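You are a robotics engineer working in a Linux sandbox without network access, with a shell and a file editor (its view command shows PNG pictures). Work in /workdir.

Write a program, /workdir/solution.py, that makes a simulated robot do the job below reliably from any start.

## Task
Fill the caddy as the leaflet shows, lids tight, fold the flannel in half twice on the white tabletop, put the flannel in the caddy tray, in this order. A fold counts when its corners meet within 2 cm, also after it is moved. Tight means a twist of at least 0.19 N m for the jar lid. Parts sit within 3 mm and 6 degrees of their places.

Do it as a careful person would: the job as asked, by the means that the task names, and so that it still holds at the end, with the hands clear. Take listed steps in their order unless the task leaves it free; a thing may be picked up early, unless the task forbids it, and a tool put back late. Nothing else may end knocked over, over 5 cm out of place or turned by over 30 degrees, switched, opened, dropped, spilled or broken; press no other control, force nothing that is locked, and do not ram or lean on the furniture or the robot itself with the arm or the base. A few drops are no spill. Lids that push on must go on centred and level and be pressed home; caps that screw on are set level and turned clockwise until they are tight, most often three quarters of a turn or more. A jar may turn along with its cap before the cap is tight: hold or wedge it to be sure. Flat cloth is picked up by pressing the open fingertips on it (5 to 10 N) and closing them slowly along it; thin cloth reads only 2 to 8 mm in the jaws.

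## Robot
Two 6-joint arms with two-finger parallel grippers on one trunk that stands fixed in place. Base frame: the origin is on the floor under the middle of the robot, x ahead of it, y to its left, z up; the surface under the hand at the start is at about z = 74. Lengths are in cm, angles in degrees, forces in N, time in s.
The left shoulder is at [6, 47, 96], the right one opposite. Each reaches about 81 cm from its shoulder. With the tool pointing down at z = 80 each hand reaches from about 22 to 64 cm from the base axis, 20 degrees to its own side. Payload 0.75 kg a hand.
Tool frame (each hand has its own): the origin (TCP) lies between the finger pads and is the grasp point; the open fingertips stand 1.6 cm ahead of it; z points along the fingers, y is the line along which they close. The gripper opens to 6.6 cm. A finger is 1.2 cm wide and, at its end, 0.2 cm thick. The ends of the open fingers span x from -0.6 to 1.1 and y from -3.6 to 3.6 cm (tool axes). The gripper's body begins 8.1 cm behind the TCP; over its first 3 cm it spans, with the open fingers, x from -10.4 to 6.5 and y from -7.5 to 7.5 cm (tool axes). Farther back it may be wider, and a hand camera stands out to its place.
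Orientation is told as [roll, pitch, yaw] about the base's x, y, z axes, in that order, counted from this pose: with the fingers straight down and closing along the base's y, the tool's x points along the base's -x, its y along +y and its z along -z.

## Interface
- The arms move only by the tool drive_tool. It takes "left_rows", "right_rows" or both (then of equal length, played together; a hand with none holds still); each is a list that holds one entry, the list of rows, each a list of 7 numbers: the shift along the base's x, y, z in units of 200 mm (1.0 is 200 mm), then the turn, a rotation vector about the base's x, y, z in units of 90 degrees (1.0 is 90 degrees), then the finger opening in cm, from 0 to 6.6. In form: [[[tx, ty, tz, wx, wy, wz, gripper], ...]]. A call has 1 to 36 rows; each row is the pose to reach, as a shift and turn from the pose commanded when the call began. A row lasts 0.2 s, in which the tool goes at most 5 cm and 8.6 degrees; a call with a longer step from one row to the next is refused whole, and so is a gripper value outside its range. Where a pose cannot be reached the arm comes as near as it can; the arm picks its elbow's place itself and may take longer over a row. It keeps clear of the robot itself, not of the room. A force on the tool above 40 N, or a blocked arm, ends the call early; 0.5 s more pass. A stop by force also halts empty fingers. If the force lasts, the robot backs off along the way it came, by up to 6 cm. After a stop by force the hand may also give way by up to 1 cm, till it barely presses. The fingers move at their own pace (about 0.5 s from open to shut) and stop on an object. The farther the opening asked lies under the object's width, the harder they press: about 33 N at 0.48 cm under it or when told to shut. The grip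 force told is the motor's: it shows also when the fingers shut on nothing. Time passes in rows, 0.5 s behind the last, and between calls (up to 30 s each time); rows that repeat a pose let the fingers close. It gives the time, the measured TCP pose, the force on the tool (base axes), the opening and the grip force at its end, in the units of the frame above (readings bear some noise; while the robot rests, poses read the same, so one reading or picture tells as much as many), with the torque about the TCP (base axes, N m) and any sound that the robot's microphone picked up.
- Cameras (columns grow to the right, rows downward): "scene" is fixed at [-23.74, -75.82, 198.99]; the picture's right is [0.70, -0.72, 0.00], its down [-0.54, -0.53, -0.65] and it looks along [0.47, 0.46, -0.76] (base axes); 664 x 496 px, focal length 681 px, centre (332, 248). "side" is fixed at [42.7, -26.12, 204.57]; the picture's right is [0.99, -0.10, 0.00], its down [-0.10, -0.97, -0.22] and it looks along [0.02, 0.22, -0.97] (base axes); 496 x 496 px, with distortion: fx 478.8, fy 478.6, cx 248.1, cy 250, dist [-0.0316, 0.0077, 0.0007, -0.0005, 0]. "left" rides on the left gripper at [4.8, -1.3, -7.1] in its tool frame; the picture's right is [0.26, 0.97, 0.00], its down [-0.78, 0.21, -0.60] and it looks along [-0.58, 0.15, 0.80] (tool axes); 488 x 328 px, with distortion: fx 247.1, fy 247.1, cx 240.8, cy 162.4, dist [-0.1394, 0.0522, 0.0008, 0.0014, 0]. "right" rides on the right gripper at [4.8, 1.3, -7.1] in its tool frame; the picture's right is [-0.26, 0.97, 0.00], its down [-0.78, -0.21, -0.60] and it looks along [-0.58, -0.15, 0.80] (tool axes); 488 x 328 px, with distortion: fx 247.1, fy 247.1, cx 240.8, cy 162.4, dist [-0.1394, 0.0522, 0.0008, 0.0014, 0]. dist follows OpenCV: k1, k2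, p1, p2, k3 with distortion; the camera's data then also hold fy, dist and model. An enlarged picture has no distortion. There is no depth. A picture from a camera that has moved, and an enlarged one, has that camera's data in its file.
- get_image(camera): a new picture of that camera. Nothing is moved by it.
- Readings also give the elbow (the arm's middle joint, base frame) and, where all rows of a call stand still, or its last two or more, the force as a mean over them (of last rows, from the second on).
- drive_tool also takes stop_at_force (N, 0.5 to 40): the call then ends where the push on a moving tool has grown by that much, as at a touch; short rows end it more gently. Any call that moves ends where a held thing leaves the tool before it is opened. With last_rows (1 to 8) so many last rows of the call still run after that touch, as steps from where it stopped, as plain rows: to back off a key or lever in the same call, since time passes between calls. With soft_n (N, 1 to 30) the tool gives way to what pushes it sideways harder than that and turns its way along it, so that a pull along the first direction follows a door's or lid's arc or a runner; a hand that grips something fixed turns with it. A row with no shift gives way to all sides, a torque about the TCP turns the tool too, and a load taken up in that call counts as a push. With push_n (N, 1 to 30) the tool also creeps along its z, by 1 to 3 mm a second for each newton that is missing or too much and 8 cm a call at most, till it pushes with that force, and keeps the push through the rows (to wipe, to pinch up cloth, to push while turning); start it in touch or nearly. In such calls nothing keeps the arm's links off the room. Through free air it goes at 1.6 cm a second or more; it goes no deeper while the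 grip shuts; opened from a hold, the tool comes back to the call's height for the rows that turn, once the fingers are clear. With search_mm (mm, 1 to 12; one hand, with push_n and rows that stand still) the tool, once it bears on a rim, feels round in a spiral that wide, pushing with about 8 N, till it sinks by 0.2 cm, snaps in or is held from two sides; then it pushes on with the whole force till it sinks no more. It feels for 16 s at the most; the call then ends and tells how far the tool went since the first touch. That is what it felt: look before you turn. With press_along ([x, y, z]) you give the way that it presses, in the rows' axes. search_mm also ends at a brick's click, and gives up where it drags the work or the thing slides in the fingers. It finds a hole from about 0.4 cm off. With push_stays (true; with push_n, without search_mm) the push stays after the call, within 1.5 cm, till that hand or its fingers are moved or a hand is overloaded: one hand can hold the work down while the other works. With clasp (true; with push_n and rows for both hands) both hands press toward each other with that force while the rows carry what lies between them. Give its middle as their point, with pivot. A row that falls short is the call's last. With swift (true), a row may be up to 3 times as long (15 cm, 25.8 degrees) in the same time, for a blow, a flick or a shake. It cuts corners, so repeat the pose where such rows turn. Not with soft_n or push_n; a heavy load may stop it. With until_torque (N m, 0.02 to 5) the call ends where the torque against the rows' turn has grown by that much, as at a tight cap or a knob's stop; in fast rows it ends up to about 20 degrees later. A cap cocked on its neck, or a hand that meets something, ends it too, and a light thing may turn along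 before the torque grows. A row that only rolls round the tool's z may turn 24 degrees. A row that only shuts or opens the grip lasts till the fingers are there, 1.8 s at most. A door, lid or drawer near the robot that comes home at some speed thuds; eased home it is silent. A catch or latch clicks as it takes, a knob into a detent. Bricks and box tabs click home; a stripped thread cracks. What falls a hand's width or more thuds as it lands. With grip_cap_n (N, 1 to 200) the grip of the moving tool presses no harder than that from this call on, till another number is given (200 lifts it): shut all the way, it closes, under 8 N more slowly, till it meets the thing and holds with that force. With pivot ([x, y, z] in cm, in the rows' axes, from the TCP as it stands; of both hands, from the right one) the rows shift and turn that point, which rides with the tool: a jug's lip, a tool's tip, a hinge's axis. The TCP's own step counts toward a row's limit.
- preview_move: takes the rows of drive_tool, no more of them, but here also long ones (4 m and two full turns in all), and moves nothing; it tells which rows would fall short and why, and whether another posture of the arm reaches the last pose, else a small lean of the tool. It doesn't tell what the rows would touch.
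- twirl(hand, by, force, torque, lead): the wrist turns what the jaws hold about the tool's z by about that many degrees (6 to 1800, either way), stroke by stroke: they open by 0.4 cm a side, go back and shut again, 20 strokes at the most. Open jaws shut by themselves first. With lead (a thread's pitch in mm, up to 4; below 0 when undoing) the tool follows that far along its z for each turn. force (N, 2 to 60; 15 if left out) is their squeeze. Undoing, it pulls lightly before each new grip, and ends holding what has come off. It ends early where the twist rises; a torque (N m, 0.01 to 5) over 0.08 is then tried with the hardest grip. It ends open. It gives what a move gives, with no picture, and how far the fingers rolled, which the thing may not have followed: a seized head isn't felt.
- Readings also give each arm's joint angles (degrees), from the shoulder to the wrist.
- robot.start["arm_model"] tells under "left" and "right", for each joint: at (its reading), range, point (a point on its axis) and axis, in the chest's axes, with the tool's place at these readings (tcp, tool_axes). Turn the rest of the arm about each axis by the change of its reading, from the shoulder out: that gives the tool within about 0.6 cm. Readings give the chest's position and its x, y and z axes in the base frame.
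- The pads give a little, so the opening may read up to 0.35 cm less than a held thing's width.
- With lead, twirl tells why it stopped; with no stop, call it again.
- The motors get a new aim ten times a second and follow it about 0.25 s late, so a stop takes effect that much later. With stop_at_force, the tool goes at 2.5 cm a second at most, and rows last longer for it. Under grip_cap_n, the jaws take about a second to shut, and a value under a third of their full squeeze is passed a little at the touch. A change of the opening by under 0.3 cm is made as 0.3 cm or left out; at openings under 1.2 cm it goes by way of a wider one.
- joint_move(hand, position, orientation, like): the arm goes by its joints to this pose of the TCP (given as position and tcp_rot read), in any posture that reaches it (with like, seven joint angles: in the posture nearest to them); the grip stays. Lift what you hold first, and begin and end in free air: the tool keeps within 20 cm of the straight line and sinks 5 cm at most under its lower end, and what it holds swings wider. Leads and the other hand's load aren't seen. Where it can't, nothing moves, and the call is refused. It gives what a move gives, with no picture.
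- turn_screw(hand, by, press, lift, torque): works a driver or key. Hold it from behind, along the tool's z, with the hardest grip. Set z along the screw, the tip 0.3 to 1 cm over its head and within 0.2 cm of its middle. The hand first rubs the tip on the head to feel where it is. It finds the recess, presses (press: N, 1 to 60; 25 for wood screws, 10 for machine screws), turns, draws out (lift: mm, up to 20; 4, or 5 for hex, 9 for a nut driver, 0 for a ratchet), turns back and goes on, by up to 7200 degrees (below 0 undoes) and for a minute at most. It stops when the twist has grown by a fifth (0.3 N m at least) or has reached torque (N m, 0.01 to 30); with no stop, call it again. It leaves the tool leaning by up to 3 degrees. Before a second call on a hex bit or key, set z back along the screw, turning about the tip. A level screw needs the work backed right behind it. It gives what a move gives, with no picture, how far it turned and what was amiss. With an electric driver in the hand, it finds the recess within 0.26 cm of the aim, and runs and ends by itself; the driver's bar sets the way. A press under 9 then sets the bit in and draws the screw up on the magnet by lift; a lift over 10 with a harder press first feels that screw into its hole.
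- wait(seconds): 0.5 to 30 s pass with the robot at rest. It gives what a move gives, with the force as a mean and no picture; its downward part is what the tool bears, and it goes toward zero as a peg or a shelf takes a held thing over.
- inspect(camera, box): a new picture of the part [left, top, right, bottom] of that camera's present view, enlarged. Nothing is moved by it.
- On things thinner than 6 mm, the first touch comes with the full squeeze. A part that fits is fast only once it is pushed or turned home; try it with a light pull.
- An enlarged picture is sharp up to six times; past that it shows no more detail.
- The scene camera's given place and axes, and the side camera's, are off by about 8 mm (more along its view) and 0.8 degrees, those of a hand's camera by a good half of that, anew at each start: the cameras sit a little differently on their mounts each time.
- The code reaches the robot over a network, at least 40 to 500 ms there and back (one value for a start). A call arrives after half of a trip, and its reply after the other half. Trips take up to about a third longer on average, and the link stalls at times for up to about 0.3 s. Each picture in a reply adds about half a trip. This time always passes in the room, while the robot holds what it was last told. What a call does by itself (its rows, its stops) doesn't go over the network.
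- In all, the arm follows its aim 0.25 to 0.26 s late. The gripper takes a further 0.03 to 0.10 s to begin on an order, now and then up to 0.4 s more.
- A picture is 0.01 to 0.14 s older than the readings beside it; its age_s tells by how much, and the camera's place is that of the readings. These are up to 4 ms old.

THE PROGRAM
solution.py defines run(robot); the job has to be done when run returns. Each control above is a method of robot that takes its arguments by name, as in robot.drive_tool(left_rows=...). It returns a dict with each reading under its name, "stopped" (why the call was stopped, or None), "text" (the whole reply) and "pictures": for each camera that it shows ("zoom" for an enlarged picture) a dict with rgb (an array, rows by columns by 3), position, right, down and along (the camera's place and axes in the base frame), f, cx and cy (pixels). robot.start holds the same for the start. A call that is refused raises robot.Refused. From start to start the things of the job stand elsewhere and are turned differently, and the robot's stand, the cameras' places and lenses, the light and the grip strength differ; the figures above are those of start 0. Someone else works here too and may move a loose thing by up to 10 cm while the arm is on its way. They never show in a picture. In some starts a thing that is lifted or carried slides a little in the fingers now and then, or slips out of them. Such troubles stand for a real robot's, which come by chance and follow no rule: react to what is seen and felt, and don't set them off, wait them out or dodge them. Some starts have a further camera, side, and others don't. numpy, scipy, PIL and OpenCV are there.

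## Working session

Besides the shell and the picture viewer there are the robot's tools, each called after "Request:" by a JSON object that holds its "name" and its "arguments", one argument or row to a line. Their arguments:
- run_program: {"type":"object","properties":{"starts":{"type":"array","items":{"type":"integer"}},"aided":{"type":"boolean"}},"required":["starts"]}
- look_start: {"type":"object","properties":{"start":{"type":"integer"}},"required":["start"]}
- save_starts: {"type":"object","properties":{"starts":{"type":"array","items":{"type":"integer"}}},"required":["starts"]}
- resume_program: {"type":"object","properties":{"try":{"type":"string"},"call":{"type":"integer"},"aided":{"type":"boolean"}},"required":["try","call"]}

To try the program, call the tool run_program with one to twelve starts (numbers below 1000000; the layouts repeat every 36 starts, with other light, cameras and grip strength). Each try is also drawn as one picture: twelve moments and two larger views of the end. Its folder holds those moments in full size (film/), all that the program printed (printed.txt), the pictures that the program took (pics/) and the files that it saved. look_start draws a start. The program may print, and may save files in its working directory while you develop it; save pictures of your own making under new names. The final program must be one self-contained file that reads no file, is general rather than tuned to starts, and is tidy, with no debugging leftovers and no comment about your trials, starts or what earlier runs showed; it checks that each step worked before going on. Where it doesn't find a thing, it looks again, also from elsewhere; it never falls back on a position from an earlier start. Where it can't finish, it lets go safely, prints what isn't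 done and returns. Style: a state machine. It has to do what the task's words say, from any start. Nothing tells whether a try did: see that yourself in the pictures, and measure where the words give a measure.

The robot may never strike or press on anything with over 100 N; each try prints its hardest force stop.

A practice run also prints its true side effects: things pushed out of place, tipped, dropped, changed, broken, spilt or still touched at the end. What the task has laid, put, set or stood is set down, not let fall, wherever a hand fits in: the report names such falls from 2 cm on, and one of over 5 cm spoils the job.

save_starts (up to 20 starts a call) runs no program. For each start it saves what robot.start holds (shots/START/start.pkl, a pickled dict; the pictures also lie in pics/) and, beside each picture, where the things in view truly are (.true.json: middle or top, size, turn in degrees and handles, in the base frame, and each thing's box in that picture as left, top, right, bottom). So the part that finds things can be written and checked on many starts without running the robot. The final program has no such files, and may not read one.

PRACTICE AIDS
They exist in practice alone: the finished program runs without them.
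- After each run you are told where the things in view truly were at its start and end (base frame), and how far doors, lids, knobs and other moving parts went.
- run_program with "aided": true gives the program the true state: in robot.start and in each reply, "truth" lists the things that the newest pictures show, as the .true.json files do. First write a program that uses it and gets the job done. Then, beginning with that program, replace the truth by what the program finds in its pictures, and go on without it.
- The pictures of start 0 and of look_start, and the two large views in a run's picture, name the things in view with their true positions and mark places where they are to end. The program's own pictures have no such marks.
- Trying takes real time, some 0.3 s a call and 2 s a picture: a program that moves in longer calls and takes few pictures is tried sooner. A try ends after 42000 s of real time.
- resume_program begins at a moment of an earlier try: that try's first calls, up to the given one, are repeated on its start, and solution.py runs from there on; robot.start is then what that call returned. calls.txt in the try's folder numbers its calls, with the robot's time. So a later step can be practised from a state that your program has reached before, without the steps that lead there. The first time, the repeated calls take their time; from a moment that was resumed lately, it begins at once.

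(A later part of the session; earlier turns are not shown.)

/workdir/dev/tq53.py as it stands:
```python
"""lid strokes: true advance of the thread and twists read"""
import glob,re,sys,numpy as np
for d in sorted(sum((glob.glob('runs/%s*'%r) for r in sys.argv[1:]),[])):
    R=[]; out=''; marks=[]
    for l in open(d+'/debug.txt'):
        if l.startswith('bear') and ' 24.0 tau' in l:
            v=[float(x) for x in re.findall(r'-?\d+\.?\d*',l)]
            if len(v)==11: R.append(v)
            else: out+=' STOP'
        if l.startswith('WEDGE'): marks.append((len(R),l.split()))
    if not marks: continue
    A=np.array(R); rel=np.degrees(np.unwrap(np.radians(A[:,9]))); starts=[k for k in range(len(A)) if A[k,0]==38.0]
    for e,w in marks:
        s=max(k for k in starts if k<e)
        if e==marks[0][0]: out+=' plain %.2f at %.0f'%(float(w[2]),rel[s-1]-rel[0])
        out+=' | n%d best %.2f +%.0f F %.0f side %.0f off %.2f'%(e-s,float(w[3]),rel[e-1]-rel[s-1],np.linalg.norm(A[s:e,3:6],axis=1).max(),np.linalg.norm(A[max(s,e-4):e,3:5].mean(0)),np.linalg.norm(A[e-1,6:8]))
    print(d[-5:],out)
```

```bash
cd /workdir && python3 dev/tq53.py 198; cat src/20_arm.py
```

```text
10035  plain 0.21 at 506 | n9 best 0.29 +2 F 27 side 9 off 0.63 | n7 best 0.44 +3 F 27 side 6 off 0.83
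10039  plain 0.25 at 508 | n4 best 0.23 +0 F 24 side 3 off 0.94 | n6 best 0.35 +2 F 26 side 5 off 1.23
10053  plain 0.26 at 511 | n2 best 0.13 +0 F 24 side 8 off 0.92 | n3 best 0.15 +0 F 24 side 2 off 1.54 | n3 best 0.15 +0 F 25 side 4 off 1.64
10058  plain 0.21 at 513 | n5 best 0.30 +0 F 28 side 4 off 0.09 | n6 best 0.30 +0 F 26 side 5 off 0.63 | n6 best 0.30 +2 F 28 side 6 off 0.81
10061  plain 0.22 at 508 | n5 best 0.33 +1 F 27 side 4 off 0.18
10076  plain 0.21 at 508 | n9 best 0.36 +0 F 28 side 7 off 0.31
10082  plain 0.20 at 505 | n9 best 0.30 +4 F 29 side 10 off 0.64 | n9 best 0.35 +3 F 30 side 8 off 0.43
10101  plain 0.18 at 507 | n6 best 0.28 +2 F 30 side 5 off 0.05 | n9 best 0.35 +0 F 31 side 7 off 0.04
10102  plain 0.19 at 509 | n7 best 0.30 +1 F 27 side 5 off 0.59 | n5 best 0.30 +1 F 25 side 4 off 1.08 | n5 best 0.30 +0 F 26 side 4 off 0.91
t3603  plain 0.18 at 525 | n9 best 0.25 +4 F 30 side 7 off 0.22 | n9 best 0.27 +2 F 32 side 8 off 0.26 | n9 best 0.28 +1 F 31 side 10 off 0.41
TIP = np.array([0.0, 0.0, 1.6])


class Arm:
    """One arm: where it truly is, and which commands take it to a pose.

    The joints read off by constant angles (zero) and the camera sits a little
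    off its given place (mount); both are found by calibration. Each joint also
    rests beside its command, by its sag under gravity and by its friction.
    """

    OPEN = 6.6
    SAG = np.radians([0.0, 0.14, 0.11, 0.42, 0.40, 0.0])
    FRICTION = np.radians([0.14, 0.19, 0.10, 0.15, 0.18, 0.16])
    GIVE = np.radians([0.14, 0.14, 0.11, 0.42, 0.40, 0.40])
    LOAD_FRICTION = np.radians([0.0, 0.08, 0.08, 0.0, 0.0, 0.0])

    def __init__(self, side, start):
        self.side = side
        self.kin = Kinematics(start["arm_model"][side], np.array(start["chest position"]))
        self.read(start)
        self.zero = np.zeros(6)
        self.given_mount = inverse(self.kin.forward(self.q)) @ given_pose(start["pictures"][side])
        self.mount = self.given_mount
        self.lag = self.slack(self.q)[0]
        self.grip = self.OPEN

    def read(self, reply):
        side = self.side
        turned = Rotation.from_euler("xyz", reply[side + "_tcp_rot"], degrees=True).as_matrix()
        self.q = self.kin.backward(frame(turned @ HAND_DOWN, reply[side + "_position"]))
        self.width = reply[side + "_grip_width"]
        self.force = np.array(reply.get(side + "_mean force") or reply[side + "_contact_force"])
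        self.moment = np.array(reply[side + "_moment"])

    @property
    def pose(self):
        return self.pose_at(self.q)

    @property
    def place(self):
        return self.pose[:3, 3]

    @property
    def tip(self):
        """The point between the fingertips."""
        return carry(self.pose, TIP)

    @property
    def lowest(self):
        """The height of the fingertips' lowest corner."""
        corners = [TIP + (x, side * (self.width / 2 + 0.1), 0) for x in (-0.6, 0.6) for side in (-1, 1)]
        return carry(self.pose, corners)[:, 2].min()

    @property
    def at_ease(self):
        """The command that keeps the arm where it is without pressing."""
        return self.q + self.slack(self.q)[0]

    def pose_at(self, q):
        return self.kin.forward(q + self.zero)

    def joints_for(self, pose):
        return self.kin.backward(pose) - self.zero

    def reaches(self, pose, elbow=32.0, twist=80.0):
        """Whether the pose is in reach, clear of joint limits and of a stretched elbow."""
        q = self.joints_for(pose)
        margin = np.radians([5, 3, 3, 175 - twist, 4, 6])
        return bool(np.all(q > self.kin.low + margin) and np.all(q < self.kin.high - margin)
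                    and math.radians(elbow) < q[2] < math.radians(152) and q[4] > 0.25)

    def drawn_in(self, pose):
        """The pose, moved toward the shoulder as far as it takes to come within reach."""
        way = -toward(self.bearing(pose[:3, 3]))
        options = [shifted(pose, step * way) for step in np.arange(0.0, 10.0, 0.5)]
        return next((option for option in options if self.joints_for(option)[2] > math.radians(24)), pose)

    def bearing(self, point):
        return heading(point - self.kin.shoulder)

    def slack(self, q):
        """Middle and half width of the band in which a command moves no joint."""
        pose, axes, pivots = self.kin.chain(q)
        weights = ((7.8, (pivots[1] + pivots[2]) / 2, 2), (7.8, (pivots[2] + pivots[3]) / 2, 3),
                   (8.8, pivots[4] + 9.0 * pose[:3, 2] - 1.5 * pose[:3, 0], 6))
        load = np.zeros(6)
        for weight, point, joints in weights:
            load[:joints] += (axes * np.cross((point - pivots) / 100, -weight * UP)).sum(1)[:joints]
        return -self.SAG * load, self.FRICTION + self.LOAD_FRICTION * np.abs(load)

    def line(self, goal, pace, start=None, least=2):
        """Joint angles, one set a row, along a straight line with a soft start and end."""
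        q0 = self.q if start is None else start
        q1, begin = self.joints_for(goal), self.pose_at(q0)
        shift = goal[:3, 3] - begin[:3, 3]
        tip = swing(begin[:3, 2], goal[:3, 2])
        turning = math.degrees(length(tip) + abs(q1[5] - q0[5]) / 2)
        count = max(least, math.ceil(1.3 * max(length(shift) / pace, turning / min(7.0, 3 * pace))))
        steps = np.minimum(np.minimum(np.arange(1, count + 1), np.arange(count, 0, -1)),
                           max(1.0, count / 4))
        path = []
        for part in np.cumsum(steps) / steps.sum():
            pose = frame(turn(tip * part) @ begin[:3, :3], begin[:3, 3] + shift * part)
            path.append(np.append(self.joints_for(pose)[:5], q0[5] + (q1[5] - q0[5]) * part))
        return path

    def route(self, goals, pace):
        path = []
        for goal in goals:
            path += self.line(goal, pace, path[-1] if path else None)
        return path

    def commands(self, path):
        """Joint commands that make the joints follow the path despite sag and friction."""
        middle, half = self.slack(self.q)
        side = np.clip((self.lag - middle) / half, -1, 1)
        result, before = [], self.q
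        for q in path:
            side = np.clip(side + (q - before) / math.radians(0.04), -1, 1)
            middle, half = self.slack(q)
            result.append(q + middle + half * side)
            before = q
        return result

    def pressing(self, command, force, sideways=0.0):
        """The command, moved on so far that the fingertips bear down, and round the shoulder, with these forces."""
        tip = carry(self.kin.forward(command), TIP)
        push = sideways * toward(self.bearing(tip) + math.pi / 2) - force * UP
        return command + self.GIVE * self.kin.torques(command, push, tip)

    def relax(self, gain):
        """In free air the lag lies within the slack: draw the estimate toward it."""
        middle, half = self.slack(self.q)
        self.lag += gain * (np.clip(self.lag, middle - half, middle + half) - self.lag)


class Rig:
    """Both arms, and the calls that move them."""

    def __init__(self, robot):
        self.robot = robot
        self.left = Arm("left", robot.start)
        self.right = Arm("right", robot.start)
        self.arms = (self.left, self.right)

    def other(self, arm):
        return self.right if arm is self.left else self.left

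    def call(self, name, **arguments):
        aims = [arm.q + arm.lag for arm in self.arms]
        reply = getattr(self.robot, name)(**arguments)
        for arm, aim in zip(self.arms, aims):
            arm.read(reply)
            arm.lag = aim - arm.q
        return reply

    def play(self, commands, grips=None, **options):
        """Send joint commands ({arm: one a row}); returns why the arms stopped early, or None."""
        arms = list(commands)
        count = max(len(commands[arm]) for arm in arms)
        tracks = {}
        for arm in arms:
            grip = np.atleast_1d((grips or {}).get(arm, arm.grip))
            tracks[arm] = np.array([np.append(commands[arm][min(k, len(commands[arm]) - 1)],
                                              grip[min(k, len(grip) - 1)]) for k in range(count)])
        tracks = self.subdivide(tracks)
        while len(tracks[arms[0]]):
            rows = {arm: self.rows(arm, tracks[arm][:36]) for arm in arms}
            count = min(len(some) for some in rows.values())
            reply = self.call("drive_tool", **{arm.side + "_rows": [rows[arm][:count]] for arm in arms},
                              **options)
            for arm in arms:
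                arm.grip = float(tracks[arm][count - 1, 6])
                arm.lag = tracks[arm][count - 1, :6] - arm.q
                tracks[arm] = tracks[arm][count:]
            if reply["stopped"]:
                for arm in arms:
                    arm.lag = np.zeros(6)
                return reply["stopped"]
            if "out of reach" in reply["text"]:
                for arm in arms:
                    arm.lag = arm.slack(arm.q)[0]
                return "a hand is out of reach"
        return None

    @staticmethod
    def subdivide(tracks):
        """Put in rows wherever a step would be longer than the robot takes."""
        last = {arm: np.append(arm.q + arm.lag, tracks[arm][0, 6]) for arm in tracks}
        result = {arm: [] for arm in tracks}
        for rows in zip(*tracks.values()):
            need = 1
            for arm, row in zip(tracks, rows):
                step = inverse(arm.kin.forward(last[arm])) @ arm.kin.forward(row)
                need = max(need, math.ceil(length(step[:3, 3]) / 4.6),
                           math.ceil(math.degrees(length(turn_of(step[:3, :3]))) / 8.0))
            for arm, row in zip(tracks, rows):
                result[arm] += list(np.linspace(last[arm], row, need + 1)[1:])
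                last[arm] = row
        return {arm: np.array(rows) for arm, rows in result.items()}

    @staticmethod
    def rows(arm, track):
        """The track's first rows, as far as they stay within a half turn."""
        base, rows = arm.kin.forward(arm.q + arm.lag), []
        for row in track:
            pose = arm.kin.forward(row)
            turned = np.degrees(turn_of(pose[:3, :3] @ base[:3, :3].T))
            if length(turned) > 170:
                break
            rows.append([float(v) for v in (*(pose[:3, 3] - base[:3, 3]) / 20, *turned / 90,
                                            np.clip(row[6], 0, Arm.OPEN))])
        return rows

    def follow(self, paths, grips=None, touching=False, **options):
        """Run joint paths ({arm: path}); a stop is a trouble."""
        stop = self.play({arm: arm.commands(path) for arm, path in paths.items()}, grips, **options)
        if stop:
            raise Trouble(stop)
        if not touching:
            for arm in paths:
                arm.relax(0.6)

    def move(self, arm, *goals, pace=3.5, grip=None, touching=False):
        self.follow({arm: arm.route(goals, pace)}, None if grip is None else {arm: grip}, touching)

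    def move_all(self, goals, pace=3.5, grip=None, touching=False):
        """Move the hands at once, each to its goal ({arm: pose})."""
        self.follow({arm: arm.line(goal, pace) for arm, goal in goals.items()},
                    None if grip is None else dict.fromkeys(goals, grip), touching)

    def settle(self, arm, goal, tip=0.0, within=0.05, tries=6):
        """Correct the hand until the point that far ahead of the TCP is on its goal."""
        for attempt in range(tries + 1):
            miss = carry(goal, tip * UP) - carry(arm.pose, tip * UP)
            if (length(miss[:2]) < within and abs(miss[2]) < 3 * within) or arm.force[2] > 18 or attempt == tries:
                return length(miss[:2])
            self.follow({arm: arm.line(goal, 1.0, least=3)})

    def press(self, arm, goal, force, pace=0.6):
        """Move to the goal and bear down there; returns how far the hand stays above it."""
        commands = arm.commands(arm.line(goal, pace, least=3))
        forces = np.linspace(0, force, 2 + math.ceil(force / 4))[1:]
        stop = self.play({arm: commands + [arm.pressing(commands[-1], f) for f in forces]})
        if stop:
            raise Trouble(stop)
        return arm.place[2] - goal[2, 3]

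    def set_grip(self, arm, width, rows=2, **options):
        widths = np.linspace(arm.grip, width, rows + 1)[1:] if rows > 2 else width
        return self.play({arm: [arm.q + arm.lag] * rows}, {arm: widths}, **options)
```

```bash
cd /workdir && grep -nE "^bear|WEDGE" runs/198_start10053/debug.txt | cut -c1-170 | tail -48; cat dev/harness.py | head -120
```

```text
142:bear 22.0 24.0 tau 0.12 [-7.7 -1.6 12.3] [0.03 0.09 0.49]  (145.0, 155.0)
143:bear 23.35 24.0 tau 0.08 [-1.   0.5 14.1] [0.04 0.13 0.47]  (167.0, 132.0)
144:bear 23.8 24.0 tau 0.06 [-6.2  0.2 13.4] [0.04 0.17 0.46]  (189.0, 109.0)
145:bear 24.6 24.0 tau 0.14 [-1.  -0.2 13.6] [0.07 0.15 0.45]  (212.0, 85.0)
146:bear 25.3 24.0 tau 0.01 [-2.2  0.4 11.8] [0.08 0.12 0.43]  (234.0, 62.0)
147:bear 26.9 24.0 tau 0.02 [ 0.9 -0.2 16.8] [0.05 0.11 0.38]  (258.0, 38.0)
148:bear 38.0 24.0 tau 0.05 [-1.9 -0.9 20.5] [0.09 0.09 0.43]  (281.0, 15.0)
149:bear 42.25 24.0 tau 0.1 [-2.5 -0.1 22.5] [0.07 0.06 0.43]  (302.0, -7.0)
150:bear 45.5 24.0 tau 0.04 [-6.8 -1.1 24.1] [0.03 0.09 0.42]  (326.0, -31.0)
151:bear 47.95 24.0 tau 0.01 [-6.2 -1.4 25.2] [0.03 0.13 0.38]  (348.0, -54.0)
152:bear 49.85 24.0 tau 0.02 [-3.2  0.5 25.7] [-0.02  0.15  0.32]  (11.0, -77.0)
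153:bear 51.5 24.0 tau 0.03 [-3.3 -0.1 29. ] [-0.06  0.23  0.25]  (33.0, -100.0)
154:bear 51.5 24.0 tau 0.11 [ 0.3  1.  27.9] [-0.03  0.32  0.23]  (56.0, -124.0)
155:bear 52.05 24.0 tau 0.06 [-0.2  0.4 29.7] [0.03 0.38 0.23]  (79.0, -147.0)
156:bear 51.7 24.0 tau 0.02 [-3.9  0.4 29. ] [0.06 0.4  0.24]  (100.0, -170.0)
157:bear 51.7 24.0 tau 0.07 [ 7.   1.3 28.7] [0.17 0.38 0.22]  (122.0, 168.0)
158:bear 51.85 24.0 tau 0.01 [ 0.2 -0.3 27.2] [0.2  0.26 0.23]  (144.0, 145.0)
159:bear 52.75 24.0 tau 0.04 [-0.2  0.8 27. ] [0.22 0.19 0.22]  (167.0, 122.0)
160:bear 53.3 24.0 tau 0.02 [ 0.9  0.4 28. ] [0.2  0.15 0.17]  (190.0, 98.0)
161:bear 38.0 24.0 tau 0.03 [ 2.2 -0.2 21.9] [0.16 0.07 0.19]  (212.0, 75.0)
162:bear 41.55 24.0 tau 0.07 [-4.  -0.1 20.5] [0.13 0.04 0.17]  (236.0, 51.0)
163:bear 45.8 24.0 tau 0.09 [-6.4 -1.1 25. ] [0.08 0.03 0.15]  (258.0, 28.0)
164:bear 47.8 24.0 tau 0.13 [-2.8 -1.1 27.5] [0.03 0.09 0.11]  (281.0, 5.0)
165:bear 48.55 24.0 tau 0.2 [-5.9 -0.3 24.4] [0.06 0.51 0.09]  (286.0, -3.0)
166:bear 50.85 24.0 tau 0.18 [-1.4  0.8 25.3] [0.15 0.48 0.06]  (287.0, -19.0)
167:bear 52.7 24.0 tau 0.26 [ 4.8  0.8 24.3] [0.27 0.41 0.06]  (295.0, -42.0)
168:bear 53.3 24.0 tau 0.29 [ 1.1  1.  31.7] [-0.    0.49  0.04]  (294.0, -51.0)
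169:bear 51.95 24.0 tau 0.36 [-1.6  0.2 32.5] [-0.04  0.71  0.05]  (296.0, -65.0)
170:bear 50.2 24.0 tau 0.25 [-1.3  2.2 28.9] [-0.02  0.91  0.09]  (296.0, -80.0)
171:bear 38.0 24.0 tau 0.15 [-7.8 -0.9 19.9] [-0.06  0.41  0.13]  (296.0, -92.0)
172:bear 42.55 24.0 tau 0.19 [-7.5 -1.8 22.9] [-0.14  0.91  0.13]  (296.0, -103.0)
173:WEDGE 9.0 0.26 0.13
174:bear 38.0 24.0 tau 0.18 [-6.1 -1.9 21.5] [-0.05  0.4   0.11]  (296.0, -114.0)
175:bear 41.75 24.0 tau 0.19 [ 2.9 -0.5 24.3] [-0.08  0.84  0.11]  (296.0, -125.0)
176:bear 44.1 24.0 tau 0.13 [-1.   0.1 23.9] [-0.13  1.53  0.11]  (296.0, -129.0)
177:WEDGE 10.0 0.26 0.15
178:bear 38.0 24.0 tau 0.15 [-8.4 -1.2 21. ] [0.   0.27 0.13]  (297.0, -143.0)
179:bear 42.0 24.0 tau 0.16 [-3.9 -1.4 24.2] [-0.09  0.83  0.13]  (296.0, -151.0)
180:bear 44.4 24.0 tau 0.16 [-0.1 -1.2 23.5] [-0.13  1.63  0.11]  (296.0, -153.0)
181:WEDGE 11.0 0.26 0.15
222:bear 28.0 0.0 tau -0.06 [-0.01 -0.11 16.4 ] [-0.01  0.04  0.01]  (296.0, -153.0)
223:bear 37.3 0.0 tau 0.01 [-7.41 -1.94 19.98] [-0.03  0.06  0.01]  (296.0, -153.0)
224:bear 44.81 0.0 tau -0.01 [-2.04  0.06 24.55] [-0.03  0.03  0.02]  (296.0, -153.0)
225:bear 50.03 0.0 tau -0.01 [-7.38 -1.88 27.4 ] [-0.03  0.02  0.02]  (296.0, -153.0)
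226:bear 53.83 0.0 tau -0.0 [-5.65 -1.38 30.07] [-0.04  0.02  0.02]  (296.0, -153.0)
227:bear 56.3 0.0 tau 0.01 [-1.89 -0.41 33.02] [-0.04  0.02  0.02]  (296.0, -153.0)
# ---- development harness (never part of the final program) ----
import pickle as _pk, time as _tm, os as _os
class Logged:
    def __init__(self, robot):
        self._r = robot; self.start = robot.start; self.Refused = robot.Refused
        self.n = 0; self.truth = {}
        self._f = open('log.pkl', 'wb')
        self._put('start', {}, robot.start)
    def _put(self, name, kw, r):
        d = {k: v for k, v in r.items() if k != 'pictures'}
        d['pictures'] = {c: {k: v for k, v in p.items() if k != 'rgb'} for c, p in r.get('pictures', {}).items()}
        for t in r.get('truth') or []: self.truth[t['name']] = t
        _pk.dump((self.n, name, kw, d), self._f); self._f.flush()
    def __getattr__(self, name):
        fn = getattr(self._r, name)
        def call(**kw):
            self.n += 1
            try: r = fn(**kw)
            except self.Refused as e:
                self._put(name, kw, {'refused': str(e)}); raise
            self._put(name, kw, r)
            return r
        return call
_dbg = open('debug.txt', 'w')
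def dbg(*a):
    with np.printoptions(precision=2, suppress=True, linewidth=200):
        print(*[round(float(x), 2) if isinstance(x, (float, np.floating)) else x for x in a], file=_dbg, flush=True)

def run(robot):
    import traceback
    try: main(robot)
    except Exception: dbg('CRASH',traceback.format_exc()[-700:])
```

```bash
cd /workdir && cat dev/rs.py; cat dev/exp88.py; grep -n "def spin" -A12 dev/*.py | head -30; sed -n 1,60p src/37_parts.py; sed -n 1,30p src/35_caddy.py
```

```text
def resumed_cloth(raw):
    """finds the run and call that this resume starts from, and restores the job from its log"""
    import glob,re
    want=np.array(raw.start['right_position']+raw.start['left_position']); best=(9,)
    for run in open('/workdir/cache/sources').read().split():
        for d in glob.glob('/workdir/runs/%s'%run):
            f=open(d+'/log.pkl','rb'); last=None
            try:
                while True:
                    k,name,_,e=_pk.load(f); last=e if 'right_position' in e else last
                    best=min(best,(length(np.array(last['right_position']+last['left_position'])-want)+abs(last['t']-raw.start['t'])/300,-k,d.split('/')[-1]))
            except EOFError: pass
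    _,n,run=best; n=-n; robot,job=resumed_job(raw,run); job.to_do=[]; job.bench.seated=list(PARTS); job.eyes.look('scene'); c=robot.truth['caddy']
    if length(job.eyes.caddy[:2,3]-c['centre'][:2])>1.5: job.eyes.caddy=table_pose(*c['centre'][:2],c['yaw'])
    for l in open('/workdir/runs/%s/debug.txt'%run):
        if l.startswith('SEEN'):
            w=l.replace('[',' ').replace(']',' ').split()
            if int(w[1])<=n+1: job.folds=int(w[2]); job.flannel=Outline.placed(*map(float,w[3:6]),SHEET/(1+(job.folds>0)),SHEET/(1+(job.folds>1))); job.drags=int(job.folds==1 and abs(float(w[5]))>45)
    dbg('FROM',run,n,best[0]); return robot,job
def main(robot):
    robot=Logged(robot); job=Job(robot); job.run()
    key='/workdir/cache/c2_'+'_'.join(str(v) for v in robot.start['left_position']+robot.start['right_position'])
    job.scout.park(job.rig.right); job.eyes.look('scene'); tell(robot,job.eyes,*NAME.values())
_cal=Job.calibrate
def _calibrate(self):
    nxt=_cal(self); robot=self.robot
    _pk.dump((self.eyes.errors,self.eyes.caddy),open('/workdir/cache/c2_'+'_'.join(str(v) for v in robot.start['left_position']+robot.start['right_position']),'wb'))
    return nxt
_calibrate.__name__='calibrate'; Job.calibrate=_calibrate
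dev/cl19.py:8:def spine_of(robot,eyes,v):
dev/cl19.py-9-    O=carry(eyes.M,robot.truth['flannel']['corners']); O=O[np.argsort(O@v)]; d=unit(at_height(O[2]-O[3],0)); n=np.cross(d,UP); n*=np.sign(n@v); return at_height(O[2:].mean(0),74),n
dev/cl19.py-10-def slide_packet(rig,arm,p0,h0,p1,h1,lean=12,F=5,stay=False):
dev/cl19.py-11-    def R(p,h): return min((hand_rotation(h+s,rad(lean),arm.bearing(p)) for s in (0,math.pi)),key=lambda R:abs(arm.joints_for(tip_at(R,p))[5]))
dev/cl19.py-12-    def level(R): y=R[:,1]; return turn(swing(y,unit(at_height(y,0))))@R
dev/cl19.py-13-    R0=level(R(p0,h0)); R1=rot_z(h1-h0)@R0; rig.move(arm,tip_pose(R0,p0+10*UP)); hold,a=land(rig,{arm:(R0,p0)},6.6,F,74.3); z=a[arm][2]
dev/cl19.py-14-    press_on(rig,{arm:[arm.joints_for(tip_pose(rot_z((h1-h0)*u)@R0,at_height(p0+(p1-p0)*u,z))) for u in np.linspace(0,1,16)]},F)
dev/cl19.py-15-    if not stay: rise(rig,{arm:arm.q+arm.lag},8)
dev/cl19.py-16-def scoop(robot,rig,eyes,e,v,lean=58,w=5.0,F=2,steps=(-.3,1.0,3.0,5.5)):
dev/cl19.py-17-    A=rig.right; R=face_rot(A,-v,lean,1,0); P=lambda d,z=0: face_pose(R,e-d*v+z*UP,w+.3); log=[]
dev/cl19.py-18-    rig.move(A,frame(hand_rotation(heading(-v)+.9),e+6*v-4*Y+22*UP)); rig.move(A,P(-1.5,8),P(-1.5,1.2),grip=w); rig.follow({A:A.line(P(-1.5,.6),1,least=3)})
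dev/cl19.py-19-    press_on(rig,{A:A.line(P(-1.5,-.1),.3,least=3)},4); z=lowest(A)-74; log.append('z%.2f'%z); C=truec(robot,eyes); save('k0',eyes.look('right',e,4))
dev/cl19.py-20-    d0=-1.5
--
dev/show.py:17:def spin(robot):
dev/show.py-18-    T=robot.truth
dev/show.py-19-    return ((T['soaking jar']['yaw']-T['jar lid']['yaw'])%360,T['jar lid']['yaw']) if 'jar lid' in T and 'soaking jar' in T else ''
dev/show.py-20-def report_trouble(job,state,trouble):
dev/show.py-21-    dbg(''); dbg('TROUBLE',job.robot.n,state.__name__,trouble,[(a.place,a.width) for a in job.rig.arms])
dev/show.py-22-    if job.eyes.caddy is not None:
dev/show.py-23-        for c in ('left','right','scene'): show('trouble',job.eyes.look(c),None,job.eyes.caddy)
dev/show.py-24-    if job.to_do and job.to_do[0] in NAME: tell(job.robot,job.eyes,NAME[job.to_do[0]])
dev/show.py-25-def jpg(name,view): cv2.imwrite(name+'.jpg',(np.clip(view.image,0,1.1)**.8/1.08*255).astype(np.uint8)[:,:,::-1])
dev/show.py-26-def spy_outline(me,o,seen,points):
dev/show.py-27-    robot=me.rig.robot; T=getattr(robot,'truth',{}).get('flannel'); s=''
dev/show.py-28-    if T:
dev/show.py-29-        C=np.array(T['own_corners']); D=length(C[:,None]-C); s='true '+('gaps %s'%np.sort(D[np.triu_indices(4,1)])[:2].round(1) if o.folds==1 else 'spread %.2f x %s y %s'%(D.max(),*((C-C.mean(0))@o.pose[:3,:2])[np.argsort(-C[:,2])].round(1).T) if o.folds==2 else '')
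# ---------------------------------------------------------------- the loose parts

class Part:
    """A round part, described from the middle of its foot upward.

    Each entry of the profile is a radius, a height and the material of the
    surface up to the next entry (None where its look varies). The fingertips
    hold it at the height hold, where the jaws read width; between them it can
    swing about the height pivot. lying is its pose on its side, with its middle
    over the origin and its top toward x; from its stances it settles upright.
    """

    def __init__(self, name, colour, hold, width, *profile):
        self.name, self.colour, self.hold, self.width = name, colour, hold, width
        self.radii, self.heights = np.array([entry[:2] for entry in profile], float).T
        self.heights += 1e-3 * np.arange(len(profile))
        self.materials = np.array([entry[2] or "?" for entry in profile[:-1]] + [""])
        self.radius, self.top = self.radii.max(), self.heights.max()
        self.pivot = self.heights[np.isclose(2 * self.radii, width)].max()
        levels = np.linspace(0, len(profile) - 1, 4 * len(profile) - 3)
        rings = {(round(np.interp(k, range(len(profile)), self.radii), 1),
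                  round(2 * np.interp(k, range(len(profile)), self.heights)) / 2) for k in levels}
        self.skin = np.vstack([with_height(circle(round(5 * r) + 4) * r, min(z, self.top)) for r, z in sorted(rings)])
        self.outline = np.vstack([with_height(circle(10) * 1.06 * r, z)
                                  for r, z in zip(self.radii, self.heights) if r > 0.5])
        self.middle = self.top / 2 * UP
        self.lying = min(map(self.tipped, range(70, 125)), key=lambda pose: carry(pose, self.middle)[2])
        topples = math.degrees(math.atan2(self.radii[1], self.top / 2))
        self.stances = [self.tipped(degrees) for degrees in np.arange(0, topples / 2, 9)]

    def tipped(self, degrees):
        """The part's pose where it touches the ground, tipped by that much."""
        rotation = rot_y(math.radians(degrees))
        lowest = (np.stack([self.radii, self.heights], 1) @ rotation[2, ::2]).min()
        return frame(rotation, at_height(-rotation @ self.middle, -lowest))

    def first_hit(self, eye, points):
        """For rays from the eye: where they meet the part (1 is at the point), and what material."""
        rise, way = np.diff(self.heights), (points - eye)[:, None]
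        slope = np.diff(self.radii) / rise
        r0, r1 = self.radii[:-1] + slope * (eye[2] - self.heights[:-1]), slope * way[..., 2]
        a, b = (way[..., :2] ** 2).sum(-1) - r1 ** 2, way[..., :2] @ eye[:2] - r0 * r1
        square = b * b - a * (eye[:2] @ eye[:2] - r0 ** 2)
        far = (np.multiply.outer([-1, 1], np.sqrt(np.maximum(square, 0))) - b) / np.where(a == 0, 1e-9, a)
        share = (eye[2] + far * way[..., 2] - self.heights[:-1]) / rise
        far = np.where((square >= 0) & (share >= 0) & (share <= 1), far, np.inf).min(0)
        return far.min(1), self.materials[np.where(np.isfinite(far.min(1)), far.argmin(1), -1)]

    def contours(self, eye):
        """Points, with their tangents, on the profile's circles and on the outlines of its walls."""
        points, along = [], []
        for k, (r, z) in enumerate(zip(self.radii, self.heights)):
            if r > 0.2:
                ring = circle(round(16 * r) + 16)
                points.append(with_height(ring * r, z))
                along.append(np.cross(UP, with_height(ring, 0.0)))
            if k and abs(z - self.heights[k - 1]) > 0.4:
                slope = (r - self.radii[k - 1]) / (z - self.heights[k - 1])
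                cosine = (r + slope * (eye[2] - z)) / max(length(eye[:2]), 1e-6)
                for side in (-1, 1) if abs(cosine) < 1 else ():
# ---------------------------------------------------------------- the caddy

# In the caddy's own frame: origin under its middle, y from the holes toward the tray.
CADDY_HALF = np.array([10.2, 14.8])
CADDY_TOP = 2.96
HOLLOW_TOP = 2.9
CADDY_FLOOR = 0.95
HOLE_FLOOR = 0.8
TRAY_MIDDLE = np.array([0.0, 4.6])
TRAY_HALF = 9.36
HOLES = {"jar": (-6.4, -10.0, 2.62), "bottle": (0.8, -12.0, 1.63),
         "loupe": (7.4, -12.0, 1.52), "brush": (4.0, -7.0, 0.84)}


def circle(count):
    angles = np.linspace(0, 2 * math.pi, count, endpoint=False)
    return np.stack([np.cos(angles), np.sin(angles)], 1)


def rectangle(half, count):
    """Points along a rectangle's sides, with their outward normals."""
    normals = np.repeat(circle(4).round(), count, axis=0)
    slide = np.tile(np.linspace(-0.93, 0.93, count), 4)[:, None]
    return (normals + slide * normals[:, ::-1]) * half, normals


def with_height(flat, z):
    return np.concatenate([flat, np.broadcast_to(np.asarray(z, float)[..., None], flat.shape[:-1] + (1,))], -1)
```

```bash
cd /workdir && cat src/90_job.py; cat src/60_handling.py
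```

```text
# ---------------------------------------------------------------- the job

class Job:
    """The state machine: each state does one step, checks it and returns the next state."""

    TRIES = 6
    DRAGS = 4

    def __init__(self, robot):
        self.robot = robot
        self.rig = Rig(robot)
        self.eyes = Eyes(self.rig)
        self.bench = Bench(self.eyes)
        self.scout = Scout(self.rig, self.eyes, self.bench)
        self.fitter = Fitter(self.rig, self.eyes, self.bench, self.scout)
        self.folder = Stower(self.rig, self.eyes, self.bench, self.scout)
        self.flannel = Outline.placed(47.0, 7.0, 0.0, SHEET, SHEET)
        self.folds = 0
        self.drags = 0
        self.smoothings = 0
        self.calibrated = False
        self.to_do = list(PARTS)
        self.lifted = set()
        self.troubles = 0

    def run(self):
        state = self.choose
        while state:
            try:
                state = state()
            except (Trouble, self.robot.Refused) as trouble:
                print(f"{state.__name__}: {trouble}")
                report_trouble(self, state, trouble)  #dbg
                self.troubles += 1
                state = self.recover if self.troubles < self.TRIES else self.give_up

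    def choose(self):
        if not self.calibrated:
            return self.calibrate
        if not self.to_do:
            return self.view_flannel
        part = self.to_do[0]
        if part in self.bench.seated:
            return self.secure
        if part not in self.bench.loose:
            return self.survey
        in_reach = self.fitter.plan(self.rig.right, part, self.bench.loose[part]).score > 0.7
        return self.seat if in_reach else self.hand_over

    def calibrate(self):
        self.scout.calibrate()
        self.calibrated, self.troubles = True, 0
        return self.choose

    def survey(self):
        self.scout.survey([part for part in self.to_do if part not in self.bench.loose])
        return self.retrieve if self.to_do[0] is self.bench.astray else self.choose

    def retrieve(self):
        """See from close by how the part that is astray rests, and stand it up if it has toppled."""
        part = self.to_do[0]
        for _ in range(4):
            pose = self.scout.toppled(part)
            if pose is None:
                return self.choose
            self.fitter.stand_up(part, pose)
        raise Trouble(f"the {part.name} does not stay upright")

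    def pick(self, arm, part, plan):
        flannel = None if part in self.lifted else self.bench.cloth_under(part)
        if flannel is None:
            self.fitter.grip(arm, part, plan)
        else:
            foot = self.bench.loose[part]
            self.fitter.grip(arm, part, self.fitter.closing_along(arm, part, plan, foot - flannel))
            self.folder.strip_off(arm, foot, unit(foot - flannel))
        self.fitter.lift(arm, part)
        self.lifted.add(part)

    def hand_over(self):
        """The left hand stands the next part where the right one can take it."""
        arm, part = self.rig.left, self.to_do[0]
        self.scout.locate(arm, part)
        spot, plan = self.fitter.staging(part)
        self.pick(arm, part, plan)
        self.fitter.set_down(arm, part, self.fitter.hand_for(spot, plan))
        return self.seat

    def seat(self):
        arm, part = self.rig.right, self.to_do[0]
        self.scout.locate(arm, part)
        plan = self.fitter.plan(arm, part, self.bench.loose[part])
        if plan.score < -0.3:
            raise Trouble(f"the right hand cannot take the {part.name} to its seat")
        self.pick(arm, part, plan)
        self.fitter.insert(arm, part, plan)
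        return self.secure

    def secure(self):
        """Tighten the part if it is a lid or cap, and see that it sits right."""
        part = self.to_do[0]
        if part is LID:
            self.fitter.tighten_lid()
        elif part is CAP:
            self.fitter.press_cap()
        if not self.fitter.is_seated(part):
            raise Trouble(f"the {part.name} does not sit right")
        tell(self.robot, self.eyes, NAME[part])  #dbg
        self.to_do.pop(0)
        self.troubles = 0
        return self.choose

    def view_flannel(self):
        """See how the flannel lies; that tells what is to be done with it next."""
        expected = self.flannel
        stowed = self.bench.in_tray(expected.middle)
        if stowed:
            self.scout.find_caddy(self.folder.look_past_cloth, 45)
        self.flannel = self.folder.find(expected, TABLE_Z + 0.1 + 0.15 * expected.folds + CADDY_FLOOR * stowed)
        if self.flannel.folds < expected.folds:
            raise Trouble("the flannel does not lie as it was laid")
        if not self.flannel.even:
            raise Trouble("the flannel's corners do not meet")
        if self.flannel.folds > self.folds:
            self.troubles = self.drags = 0
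        self.folds = self.flannel.folds
        if self.folds == 2 and self.bench.in_tray(self.flannel.middle):
            return self.finish if self.bench.in_tray(self.flannel.corners) else self.tuck_in
        return (self.fold_once, self.fold_twice, self.stow)[self.folds]

    def in_place(self, goal, drag):
        """Whether the flannel lies at the goal; if not, it is dragged there and has to be viewed again."""
        if goal is self.flannel or self.drags and self.flannel.lies_as(goal, 1.5 * self.drags, 4.0 * self.drags):
            return True
        if self.drags == self.DRAGS:
            raise Trouble("the flannel does not follow the fingers")
        self.drags += 1
        drag(self.flannel, goal)
        self.flannel = goal
        return False

    def fold_once(self):
        if self.flannel.rucked and self.smoothings < self.DRAGS:
            self.smoothings += 1
            self.folder.smooth(self.flannel)
        elif self.in_place(self.folder.sheet_place(), self.folder.spread):
            self.flannel = self.folder.fold_sheet(self.flannel)
        return self.view_flannel

    def fold_twice(self):
        if self.in_place(self.folder.strip_place(), self.folder.turn_strip):
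            self.flannel = self.folder.fold_strip(self.flannel)
        return self.view_flannel

    def stow(self):
        if self.in_place(self.folder.packet_place(self.flannel), self.folder.slide_packet):
            self.flannel = self.folder.stow(self.flannel)
        return self.view_flannel

    def tuck_in(self):
        self.drags += 1
        if self.drags > self.DRAGS:
            raise Trouble("the flannel does not follow the fingers")
        self.flannel = self.folder.tuck_in(self.flannel)
        return self.view_flannel

    def recover(self):
        """Empty the hands and lift them; what was being handled has to be looked for anew."""
        self.empty_hands()
        self.lift_hands()
        if self.to_do:
            slipped = self.bench.loose.pop(self.to_do[0], None) is None
            self.bench.astray = self.to_do[0] if slipped or self.troubles > 1 else self.bench.astray
        return self.choose

    def empty_hands(self):
        if self.to_do:
            self.fitter.put_back()
        else:
            self.folder.put_down()

    def lift_hands(self):
        for arm in self.rig.arms:
            if arm.place[2] < Scout.TRAVEL_Z:
                self.rig.set_grip(arm, min(arm.width + 1.0, Arm.OPEN))
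                self.rig.move(arm, shifted(arm.pose, (Scout.TRAVEL_Z - arm.place[2]) * UP), pace=1.5)

    def give_up(self):
        for step in (self.empty_hands, self.lift_hands):
            try:
                step()
            except (Trouble, self.robot.Refused) as trouble:
                print(f"while letting go: {trouble}")
        steps = ["fold the flannel once", "fold it again", "put it in the tray"][self.folds:]
        print("not done: " + ", ".join([f"seat the {part.name}" for part in self.to_do] + steps))

    def finish(self):
        self.lift_hands()
        print("done")


def run(robot):
    Job(robot).run()
# ---------------------------------------------------------------- handling the parts

PAD = np.array([0.0, 0.0, 0.9])
Plan = namedtuple("Plan", "score lean pick_yaw place_yaw")

# What a part is set into or onto, and the height of that rim above the part's seat.
HOSTS = {SIEVE: (JAR, 5.2), LID: (JAR, 1.1), CAP: (BOTTLE, 1.3)}


def grasp_pose(part, foot, yaw, lean):
    """The hand's pose for holding an upright part; lean tips the hand about its closing axis."""
    rotation = hand_rotation(yaw, lean)
    return frame(rotation, foot + (part.hold + 0.7 + 0.5 * math.sin(abs(lean))) * UP - rotation @ PAD)


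def side_grasp(part, flip, lean):
    """The hand's pose, in the frame of a part that lies on its side, for holding it from beyond its top."""
    rotation, pad = hand_rotation(flip, lean, math.pi), carry(part.lying, (part.hold + 0.6) * UP)
    return inverse(part.lying) @ frame(rotation, at_height(pad, max(pad[2], 1.1)) - rotation @ PAD)


def opening_for(part, room):
    return min(Arm.OPEN, part.width + 2 * room)


class Handler:
    """Picks parts up and sets them down on the table."""

    TURNS = np.radians(np.arange(-150, 151, 15))

    def __init__(self, rig, eyes, bench, scout):
        self.rig, self.eyes, self.bench, self.scout = rig, eyes, bench, scout
        self.held = None
        self.way_back = None
        self.on_top = None
        self.failed_picks = []
        self.aims = {part: np.array([{LID: -0.04, CAP: 0.0}.get(part, 0.04), -0.02]) for part in PARTS}

    def gap(self, pose, width, obstacles):
        """How far the hand, open that wide, stays from the obstacles, the table and the room."""
        return min(hand_gap(carry(inverse(pose), obstacles), width), self.bench.room_gap(pose),
                   carry(pose, HAND_SKIN)[:, 2].min() - TABLE_Z, 1.8)

    def room(self, arm, part, pose, obstacles):
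        """The hand's gap where it takes or leaves the part in that pose; far below zero out of reach."""
        if arm.reaches(pose, 28) and arm.reaches(shifted(pose, 11 * UP), 15):
            return self.gap(pose, opening_for(part, 0.8), obstacles)
        return -9.0

    def best_yaw(self, arm, part, foot, lean, obstacles, turns=TURNS):
        """The score and yaw of the hand's freest approach to a part that stands there."""
        options = []
        for turned in turns:
            yaw = arm.bearing(foot) + turned
            room = self.room(arm, part, grasp_pose(part, foot, yaw, lean), obstacles)
            failures = sum(tried[:2] == (arm, part) and length(tried[2] - foot) < 2 and abs(tried[3] - yaw) < 0.6
                           for tried in self.failed_picks)
            options.append((room - 0.15 * abs(turned) - 1.5 * abs(lean) - 0.6 * failures, yaw))
        return max(options)

    def closing_along(self, arm, part, plan, way):
        """The plan with the fingers closing along a way, where they have room to: a pull will not swing the part."""
        foot, obstacles = self.bench.loose[part], self.bench.obstacles([part])
        turns = [wrap(heading(way) + side * math.pi / 2 - arm.bearing(foot)) for side in (-1, 1)]
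        score, yaw = self.best_yaw(arm, part, foot, plan.lean, obstacles, turns)
        return plan._replace(pick_yaw=yaw) if score > 0 else plan

    def around_seat(self, part):
        return self.bench.obstacles([part, SIEVE, *HOSTS.get(part, ())[:1]], False)

    def plan(self, arm, part, source, target=None):
        """The best way for a hand to take the part from source to a spot on the table or to its seat."""
        around = self.bench.obstacles([part])
        goal, there = (self.bench.seat(part), self.around_seat(part)) if target is None else (target, around)
        plans = []
        for lean in np.radians([0] if part in (SIEVE, LID) and target is None else [0, 12, -12, 24, -24]):
            scores, yaws = zip(self.best_yaw(arm, part, source, lean, around),
                               self.best_yaw(arm, part, goal, lean, there))
            plans.append(Plan(min(scores), lean, *yaws))
            if min(scores) > 1.2:
                break
        return max(plans)

    def staging(self, part):
        """A spot where the left hand can leave the part for the right one, and the left hand's plan."""
        options = []
        for spot in self.bench.free_spots(part)[:60:3]:
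            plan = self.plan(self.rig.left, part, self.bench.loose[part], spot)
            options.append((min(plan.score, self.plan(self.rig.right, part, spot).score), -len(options), spot, plan))
            if options[-1][0] > 0.9:
                break
        if not options or max(options)[0] < -0.3:
            raise Trouble(f"no way to hand the {part.name} over")
        return max(options)[2:]

    def grip(self, arm, part, plan):
        """Close the fingers on the part, after a close look has shown where exactly it stands."""
        rig, foot = self.rig, self.bench.loose[part]
        above = (part.top - part.hold + 2.0) * UP
        self.failed_picks.append((arm, part, foot, plan.pick_yaw))
        self.scout.park(rig.other(arm))
        self.scout.travel(arm, shifted(grasp_pose(part, foot, plan.pick_yaw, plan.lean), above), grip=Arm.OPEN)
        view = self.eyes.look(arm.side, foot + part.middle, part.radius + part.top / 4 + 1.5)
        fit = fit_standing(view, part, foot, 1.2, 0.4)
        dbg('pick', arm.side, part.name, np.array(plan), 'fit', fit.pose[:3, 3] - foot, fit.support, fit.count)  #dbg
        show('pick', view, part, fit.pose)  #dbg
        if not convinces(fit, part, True):
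            raise Trouble(f"the {part.name} is not where it was")
        foot = view.on_level(view.project(fit.pose[:3, 3]), max(fit.pose[2, 3], TABLE_Z - 0.25))
        self.bench.put(part, foot)
        self.close_on(arm, part, frame(None, foot), grasp_pose(part, foot, plan.pick_yaw, plan.lean), above)

    def close_on(self, arm, part, pose, goal, above):
        """Lower the hand from above to its goal, and close the fingers on the part that rests in that pose."""
        rig = self.rig
        rig.move(arm, shifted(goal, above - 0.8 * UP), pace=1.0, grip=opening_for(part, 0.8))
        rig.move(arm, shifted(goal, 0.5 * UP), pace=1.3)
        miss = rig.settle(arm, goal, PAD[2], 0.1, 3)
        rig.set_grip(arm, part.width - 0.3, 4)
        rig.set_grip(arm, 0.0)
        dbg('gripped', arm.width, miss, arm.place - goal[:3, 3])  #dbg
        if abs(arm.width - part.width + 0.15) > 0.45:
            raise Trouble(f"the {part.name} is not in the jaws")
        self.held = inverse(arm.pose) @ pose
        self.held[1, 3] = 0.0
        self.way_back = (arm, part, self.bench.loose.pop(part))

    def lift(self, arm, part):
        self.rig.move(arm, shifted(arm.pose, 2.5 * UP), pace=1.2)
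        self.check_hold(arm, part, self.eyes.look(arm.side))
        self.failed_picks.pop()

    def check_hold(self, arm, part, view):
        """Measure how the part sits in the fingers; it may have slid since the last look."""
        if arm.width < 0.3:
            raise Trouble(f"the {part.name} slipped out of the fingers")
        pad = arm.pose @ frame(None, PAD)

        def refit(pose, reaches):
            return fit_model([view], part.edges, lambda v: pad @ nudge([*v, 0.0]) @ inverse(pad) @ pose,
                             [0.2, 0.08, 0.3, 0.7, 2.0], reaches)

        before = arm.pose @ self.held
        fit = refit(before, (14, 9, 6, 4, 3, 2))
        dbg('hold', part.name, arm.width, fit.values, fit.spread, fit.support, fit.count)  #dbg
        if fit.support < 0.75:
            slid = max((fit_model([view], part.edges, lambda v, s=slide: before @ frame(None, v - s * UP),
                                  [0.04, 0.04, 0.2], (6, 4, 2)) for slide in np.arange(0, 2.5, 0.4)), key=merit)
            if before[2, 3] - slid.pose[2, 3] > 0.35:
                dbg('SLID', part.name, before[2, 3] - slid.pose[2, 3], merit(fit), merit(slid), merit(refit(slid.pose, (9, 6, 4, 3, 2))))  #dbg
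                slid = refit(slid.pose, (9, 6, 4, 3, 2))
                fit = slid if merit(slid) > 1.3 * merit(fit) else fit
        show('hold', view, part, fit.pose)  #dbg
        if fit.support > 0.4 and fit.count > 12:
            self.held = inverse(arm.pose) @ fit.pose
        elif abs(arm.width - part.width + 0.15) > 0.45:
            raise Trouble(f"the {part.name} has shifted in the fingers")

    def back_off(self, arm, part):
        """Lift the part off what it has met, and measure how far, in degrees, that has swung it between the fingers."""
        self.rig.move(arm, shifted(arm.pose, 1.5 * UP), shifted(arm.pose, 6.0 * UP), pace=1.2)
        view, before = self.eyes.look(arm.side), arm.pose @ self.held
        pivot = frame(arm.pose[:3, :3], carry(before, part.pivot * UP))

        def refit(angle):
            return fit_model([view], part.edges,
                             lambda v: pivot @ nudge([*v[:4], angle + v[4], 0.0]) @ inverse(pivot) @ before,
                             [0.06, 0.04, 0.1, 0.5, 2.0], (4, 3, 2))

        angle, fit = max(((angle, refit(angle)) for angle in range(-24, 25, 3)),
                         key=lambda item: merit(item[1]) - 0.03 * abs(item[0]))
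        dbg('swing', part.name, angle + fit.values[4], fit.values[:4], fit.support, fit.count)  #dbg
        tell(self.rig.robot, self.eyes, NAME[part])  #dbg
        show('swing', view, part, fit.pose)  #dbg
        if fit.support < 0.35:
            raise Trouble(f"the {part.name} has shifted in the fingers")
        self.held = inverse(arm.pose) @ fit.pose
        return angle + fit.values[4]

    def look_past(self, arm, part):
        """A picture in which the held part is measured and then ruled out."""
        view = self.eyes.look(arm.side)
        self.check_hold(arm, part, view)
        view.hide(carry(arm.pose @ self.held, part.outline), 3)
        return view

    def hand_for(self, foot, plan):
        """The hand's pose that stands the held part upright on that point."""
        rotation = hand_rotation(plan.place_yaw, plan.lean)
        tilt = swing(rotation @ self.held[:3, 2], UP)
        if length(tilt) > math.radians(1.5):
            rotation = turn(tilt) @ rotation
        return frame(rotation, foot - rotation @ self.held[:3, 3])

    def clear_height(self, part, pose, obstacles):
        """The least height for the TCP at which the hand in that pose, and the part in it, pass over all things."""
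        outline, middle = carry(pose @ self.held, part.outline), carry(pose @ self.held, part.middle)
        near = length((obstacles - middle)[:, :2]) < length((outline - middle)[:, :2]).max() + 2.5
        least = obstacles[near, 2].max(initial=TABLE_Z) + 2.5 - outline[:, 2].min()
        for rise in least + np.arange(0.0, 10.0, 1.5):
            if self.gap(shifted(pose, rise * UP), part.width, obstacles) > 1.7:
                break
        return pose[2, 3] + min(rise, TABLE_Z + 13.0 - outline[:, 2].min())

    def bring(self, arm, part, goal):
        """Carry the held part to the hand's goal, no higher than the things on the way call for."""
        poses = [arm.pose] + [arm.pose_at(q) for q in arm.line(goal, 3.0)]
        places, obstacles = np.array(poses)[:, :2, 3], self.bench.obstacles([part])
        apart = length(places - places[:, None])
        heights = np.max([[self.clear_height(part, pose, obstacles) for pose in poses],
                          arm.place[2] * (apart[0] < 6.0), goal[2, 3] * (apart[-1] < 6.0)], axis=0)
        heights = (heights - 0.8 * np.maximum(apart - 3.0, 0.0)).max(1)
        dbg('bring', arm.side, part.name, (heights - heights[0] + 0 * self.held[2, 3]).round(0).astype(int), heights[0] - arm.place[2])  #dbg
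        poses = [arm.drawn_in(frame(pose[:3, :3], at_height(pose[:3, 3], z))) for pose, z in zip(poses, heights)]
        path = arm.line(poses[0], 3.0) + [arm.joints_for(pose) for pose in poses[1:]]
        self.rig.follow({arm: path + arm.line(goal, 3.0, path[-1])})

    def let_go(self, arm, part, room):
        """Ease the force off, open the fingers a little and draw them straight up, off the part."""
        opening = opening_for(part, room)
        self.rig.play({arm: np.linspace(arm.q + arm.lag, arm.at_ease, 4)[1:]})
        self.held = None
        for _ in range(3):
            widths = np.linspace(min(arm.width + 0.3, opening), opening, 3)
            if not self.rig.play({arm: [arm.at_ease] * 4}, {arm: widths}):
                break
        self.rig.move(arm, shifted(arm.pose, (part.top - part.hold + 2.5) * UP), pace=1.3)

    def ground(self, arm, goal, force, pace):
        """Lower the held part to the goal, and on until it bears; returns how far the hand stays above the goal."""
        for depth in np.arange(0.2, 3.2, 0.3):
            above = self.rig.press(arm, shifted(goal, -depth * UP), force, pace)
            if above > -0.04 or arm.force[2] > 6.5:
                break
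        return above - depth

    def set_down(self, arm, part, goal):
        """Leave the held part on the table, where it is with the hand at that goal."""
        self.bring(arm, part, shifted(goal, 2.0 * UP))
        foot = carry(goal, self.held[:3, 3])
        self.check_hold(arm, part, self.eyes.look(arm.side))
        goal = shifted(goal, foot - carry(goal, self.held[:3, 3]))
        self.rig.move(arm, shifted(goal, 0.6 * UP), pace=0.8)
        self.ground(arm, goal, 3.0, 0.3)
        dbg('set_down', arm.place[2] - goal[2, 3], arm.force)  #dbg
        self.bench.put(part, carry(arm.pose @ self.held, part.middle))
        self.let_go(arm, part, 0.8)

    def goals(self, arm, part, grasp, rests, spots):
        """The goals at which a hand with that grasp has room to leave the part, resting in one of these poses."""
        obstacles = self.bench.obstacles([part])
        for rest, spot in itertools.product(rests, spots):
            goals = [frame(rot_z(way), spot) @ rest @ grasp for way in np.radians(np.arange(0, 360, 15))]
            rooms = [self.room(arm, part, goal, obstacles) - 0.1 * abs(arm.joints_for(goal)[5]) for goal in goals]
            yield from (goals[k] for k in np.argsort(rooms)[::-1] if rooms[k] > 0.2)

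    def put_back(self):
        """Leave a part that is still in the fingers where it was taken from, or as near there as the grip allows."""
        if self.held is not None and self.way_back[0].width > max(self.way_back[0].grip, 0.3):
            arm, part, source = self.way_back
            spots = [source, *sorted(self.bench.free_spots(part), key=lambda spot: length(spot - source))[::3]]
            for goal in self.goals(arm, part, inverse(self.held), part.stances + [part.lying], spots):
                self.set_down(arm, part, goal)
                break
        self.held = None

    def ways_up(self, part, pose, leans, rests, spots):
        """Each hand, grasp and goal by which the lying part can be brought to rest in one of these poses."""
        obstacles = self.bench.obstacles([part])
        for lean, arm, flip in itertools.product(np.radians(leans), self.rig.arms, (0.0, math.pi)):
            grasp = side_grasp(part, flip, lean)
            if self.room(arm, part, pose @ grasp, obstacles) > 0.2:
                yield from ((arm, grasp, goal) for goal in self.goals(arm, part, grasp, rests, spots))

    def stand_up(self, part, pose):
        """Stand a toppled part up; where no hand can, lay it down so that one can, far from the table's edge."""
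        spots = [spot for spot in self.bench.free_spots(part) if spot[0] > PLATFORM_EDGE + 7.5][:160:8]
        inland = sorted(spots, key=lambda spot: abs(spot[0] - PLATFORM_EDGE - 18.0))

        def direct(pose):
            return self.ways_up(part, pose, [40], part.stances, spots)

        turns = (way for way in self.ways_up(part, pose, [0, -20, 20, -35], [part.lying], inland)
                 if any(direct(way[2] @ inverse(way[1]))))
        for arm, grasp, goal in itertools.chain(direct(pose), turns):
            above, place = (part.radius + 3.5) * UP, self.bench.loose[part]
            self.scout.park(self.rig.other(arm))
            self.scout.travel(arm, shifted(pose @ grasp, above), grip=Arm.OPEN)
            view = self.eyes.look(arm.side, carry(pose, part.middle), part.top / 2 + 3.0)
            fit = fit_lying(view, part, place, 1.2, heading(pose[:3, 2]))
            dbg('STAND', arm.side, part.name, (pose @ grasp)[:3, 2], (goal @ inverse(grasp))[:3, 2:].T.ravel(), 'fit', carry(fit.pose, part.middle) - carry(pose, part.middle), angle_between(fit.pose[:3, 2], pose[:3, 2]), fit.support, fit.count)  #dbg
            show('side', view, part, fit.pose)  #dbg
            if not convinces(fit, part, True):
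                raise Trouble(f"the {part.name} is not where it was")
            self.close_on(arm, part, fit.pose, fit.pose @ grasp, above)
            return self.set_down(arm, part, goal)
        raise Trouble(f"there is no room to stand the {part.name} up")
```

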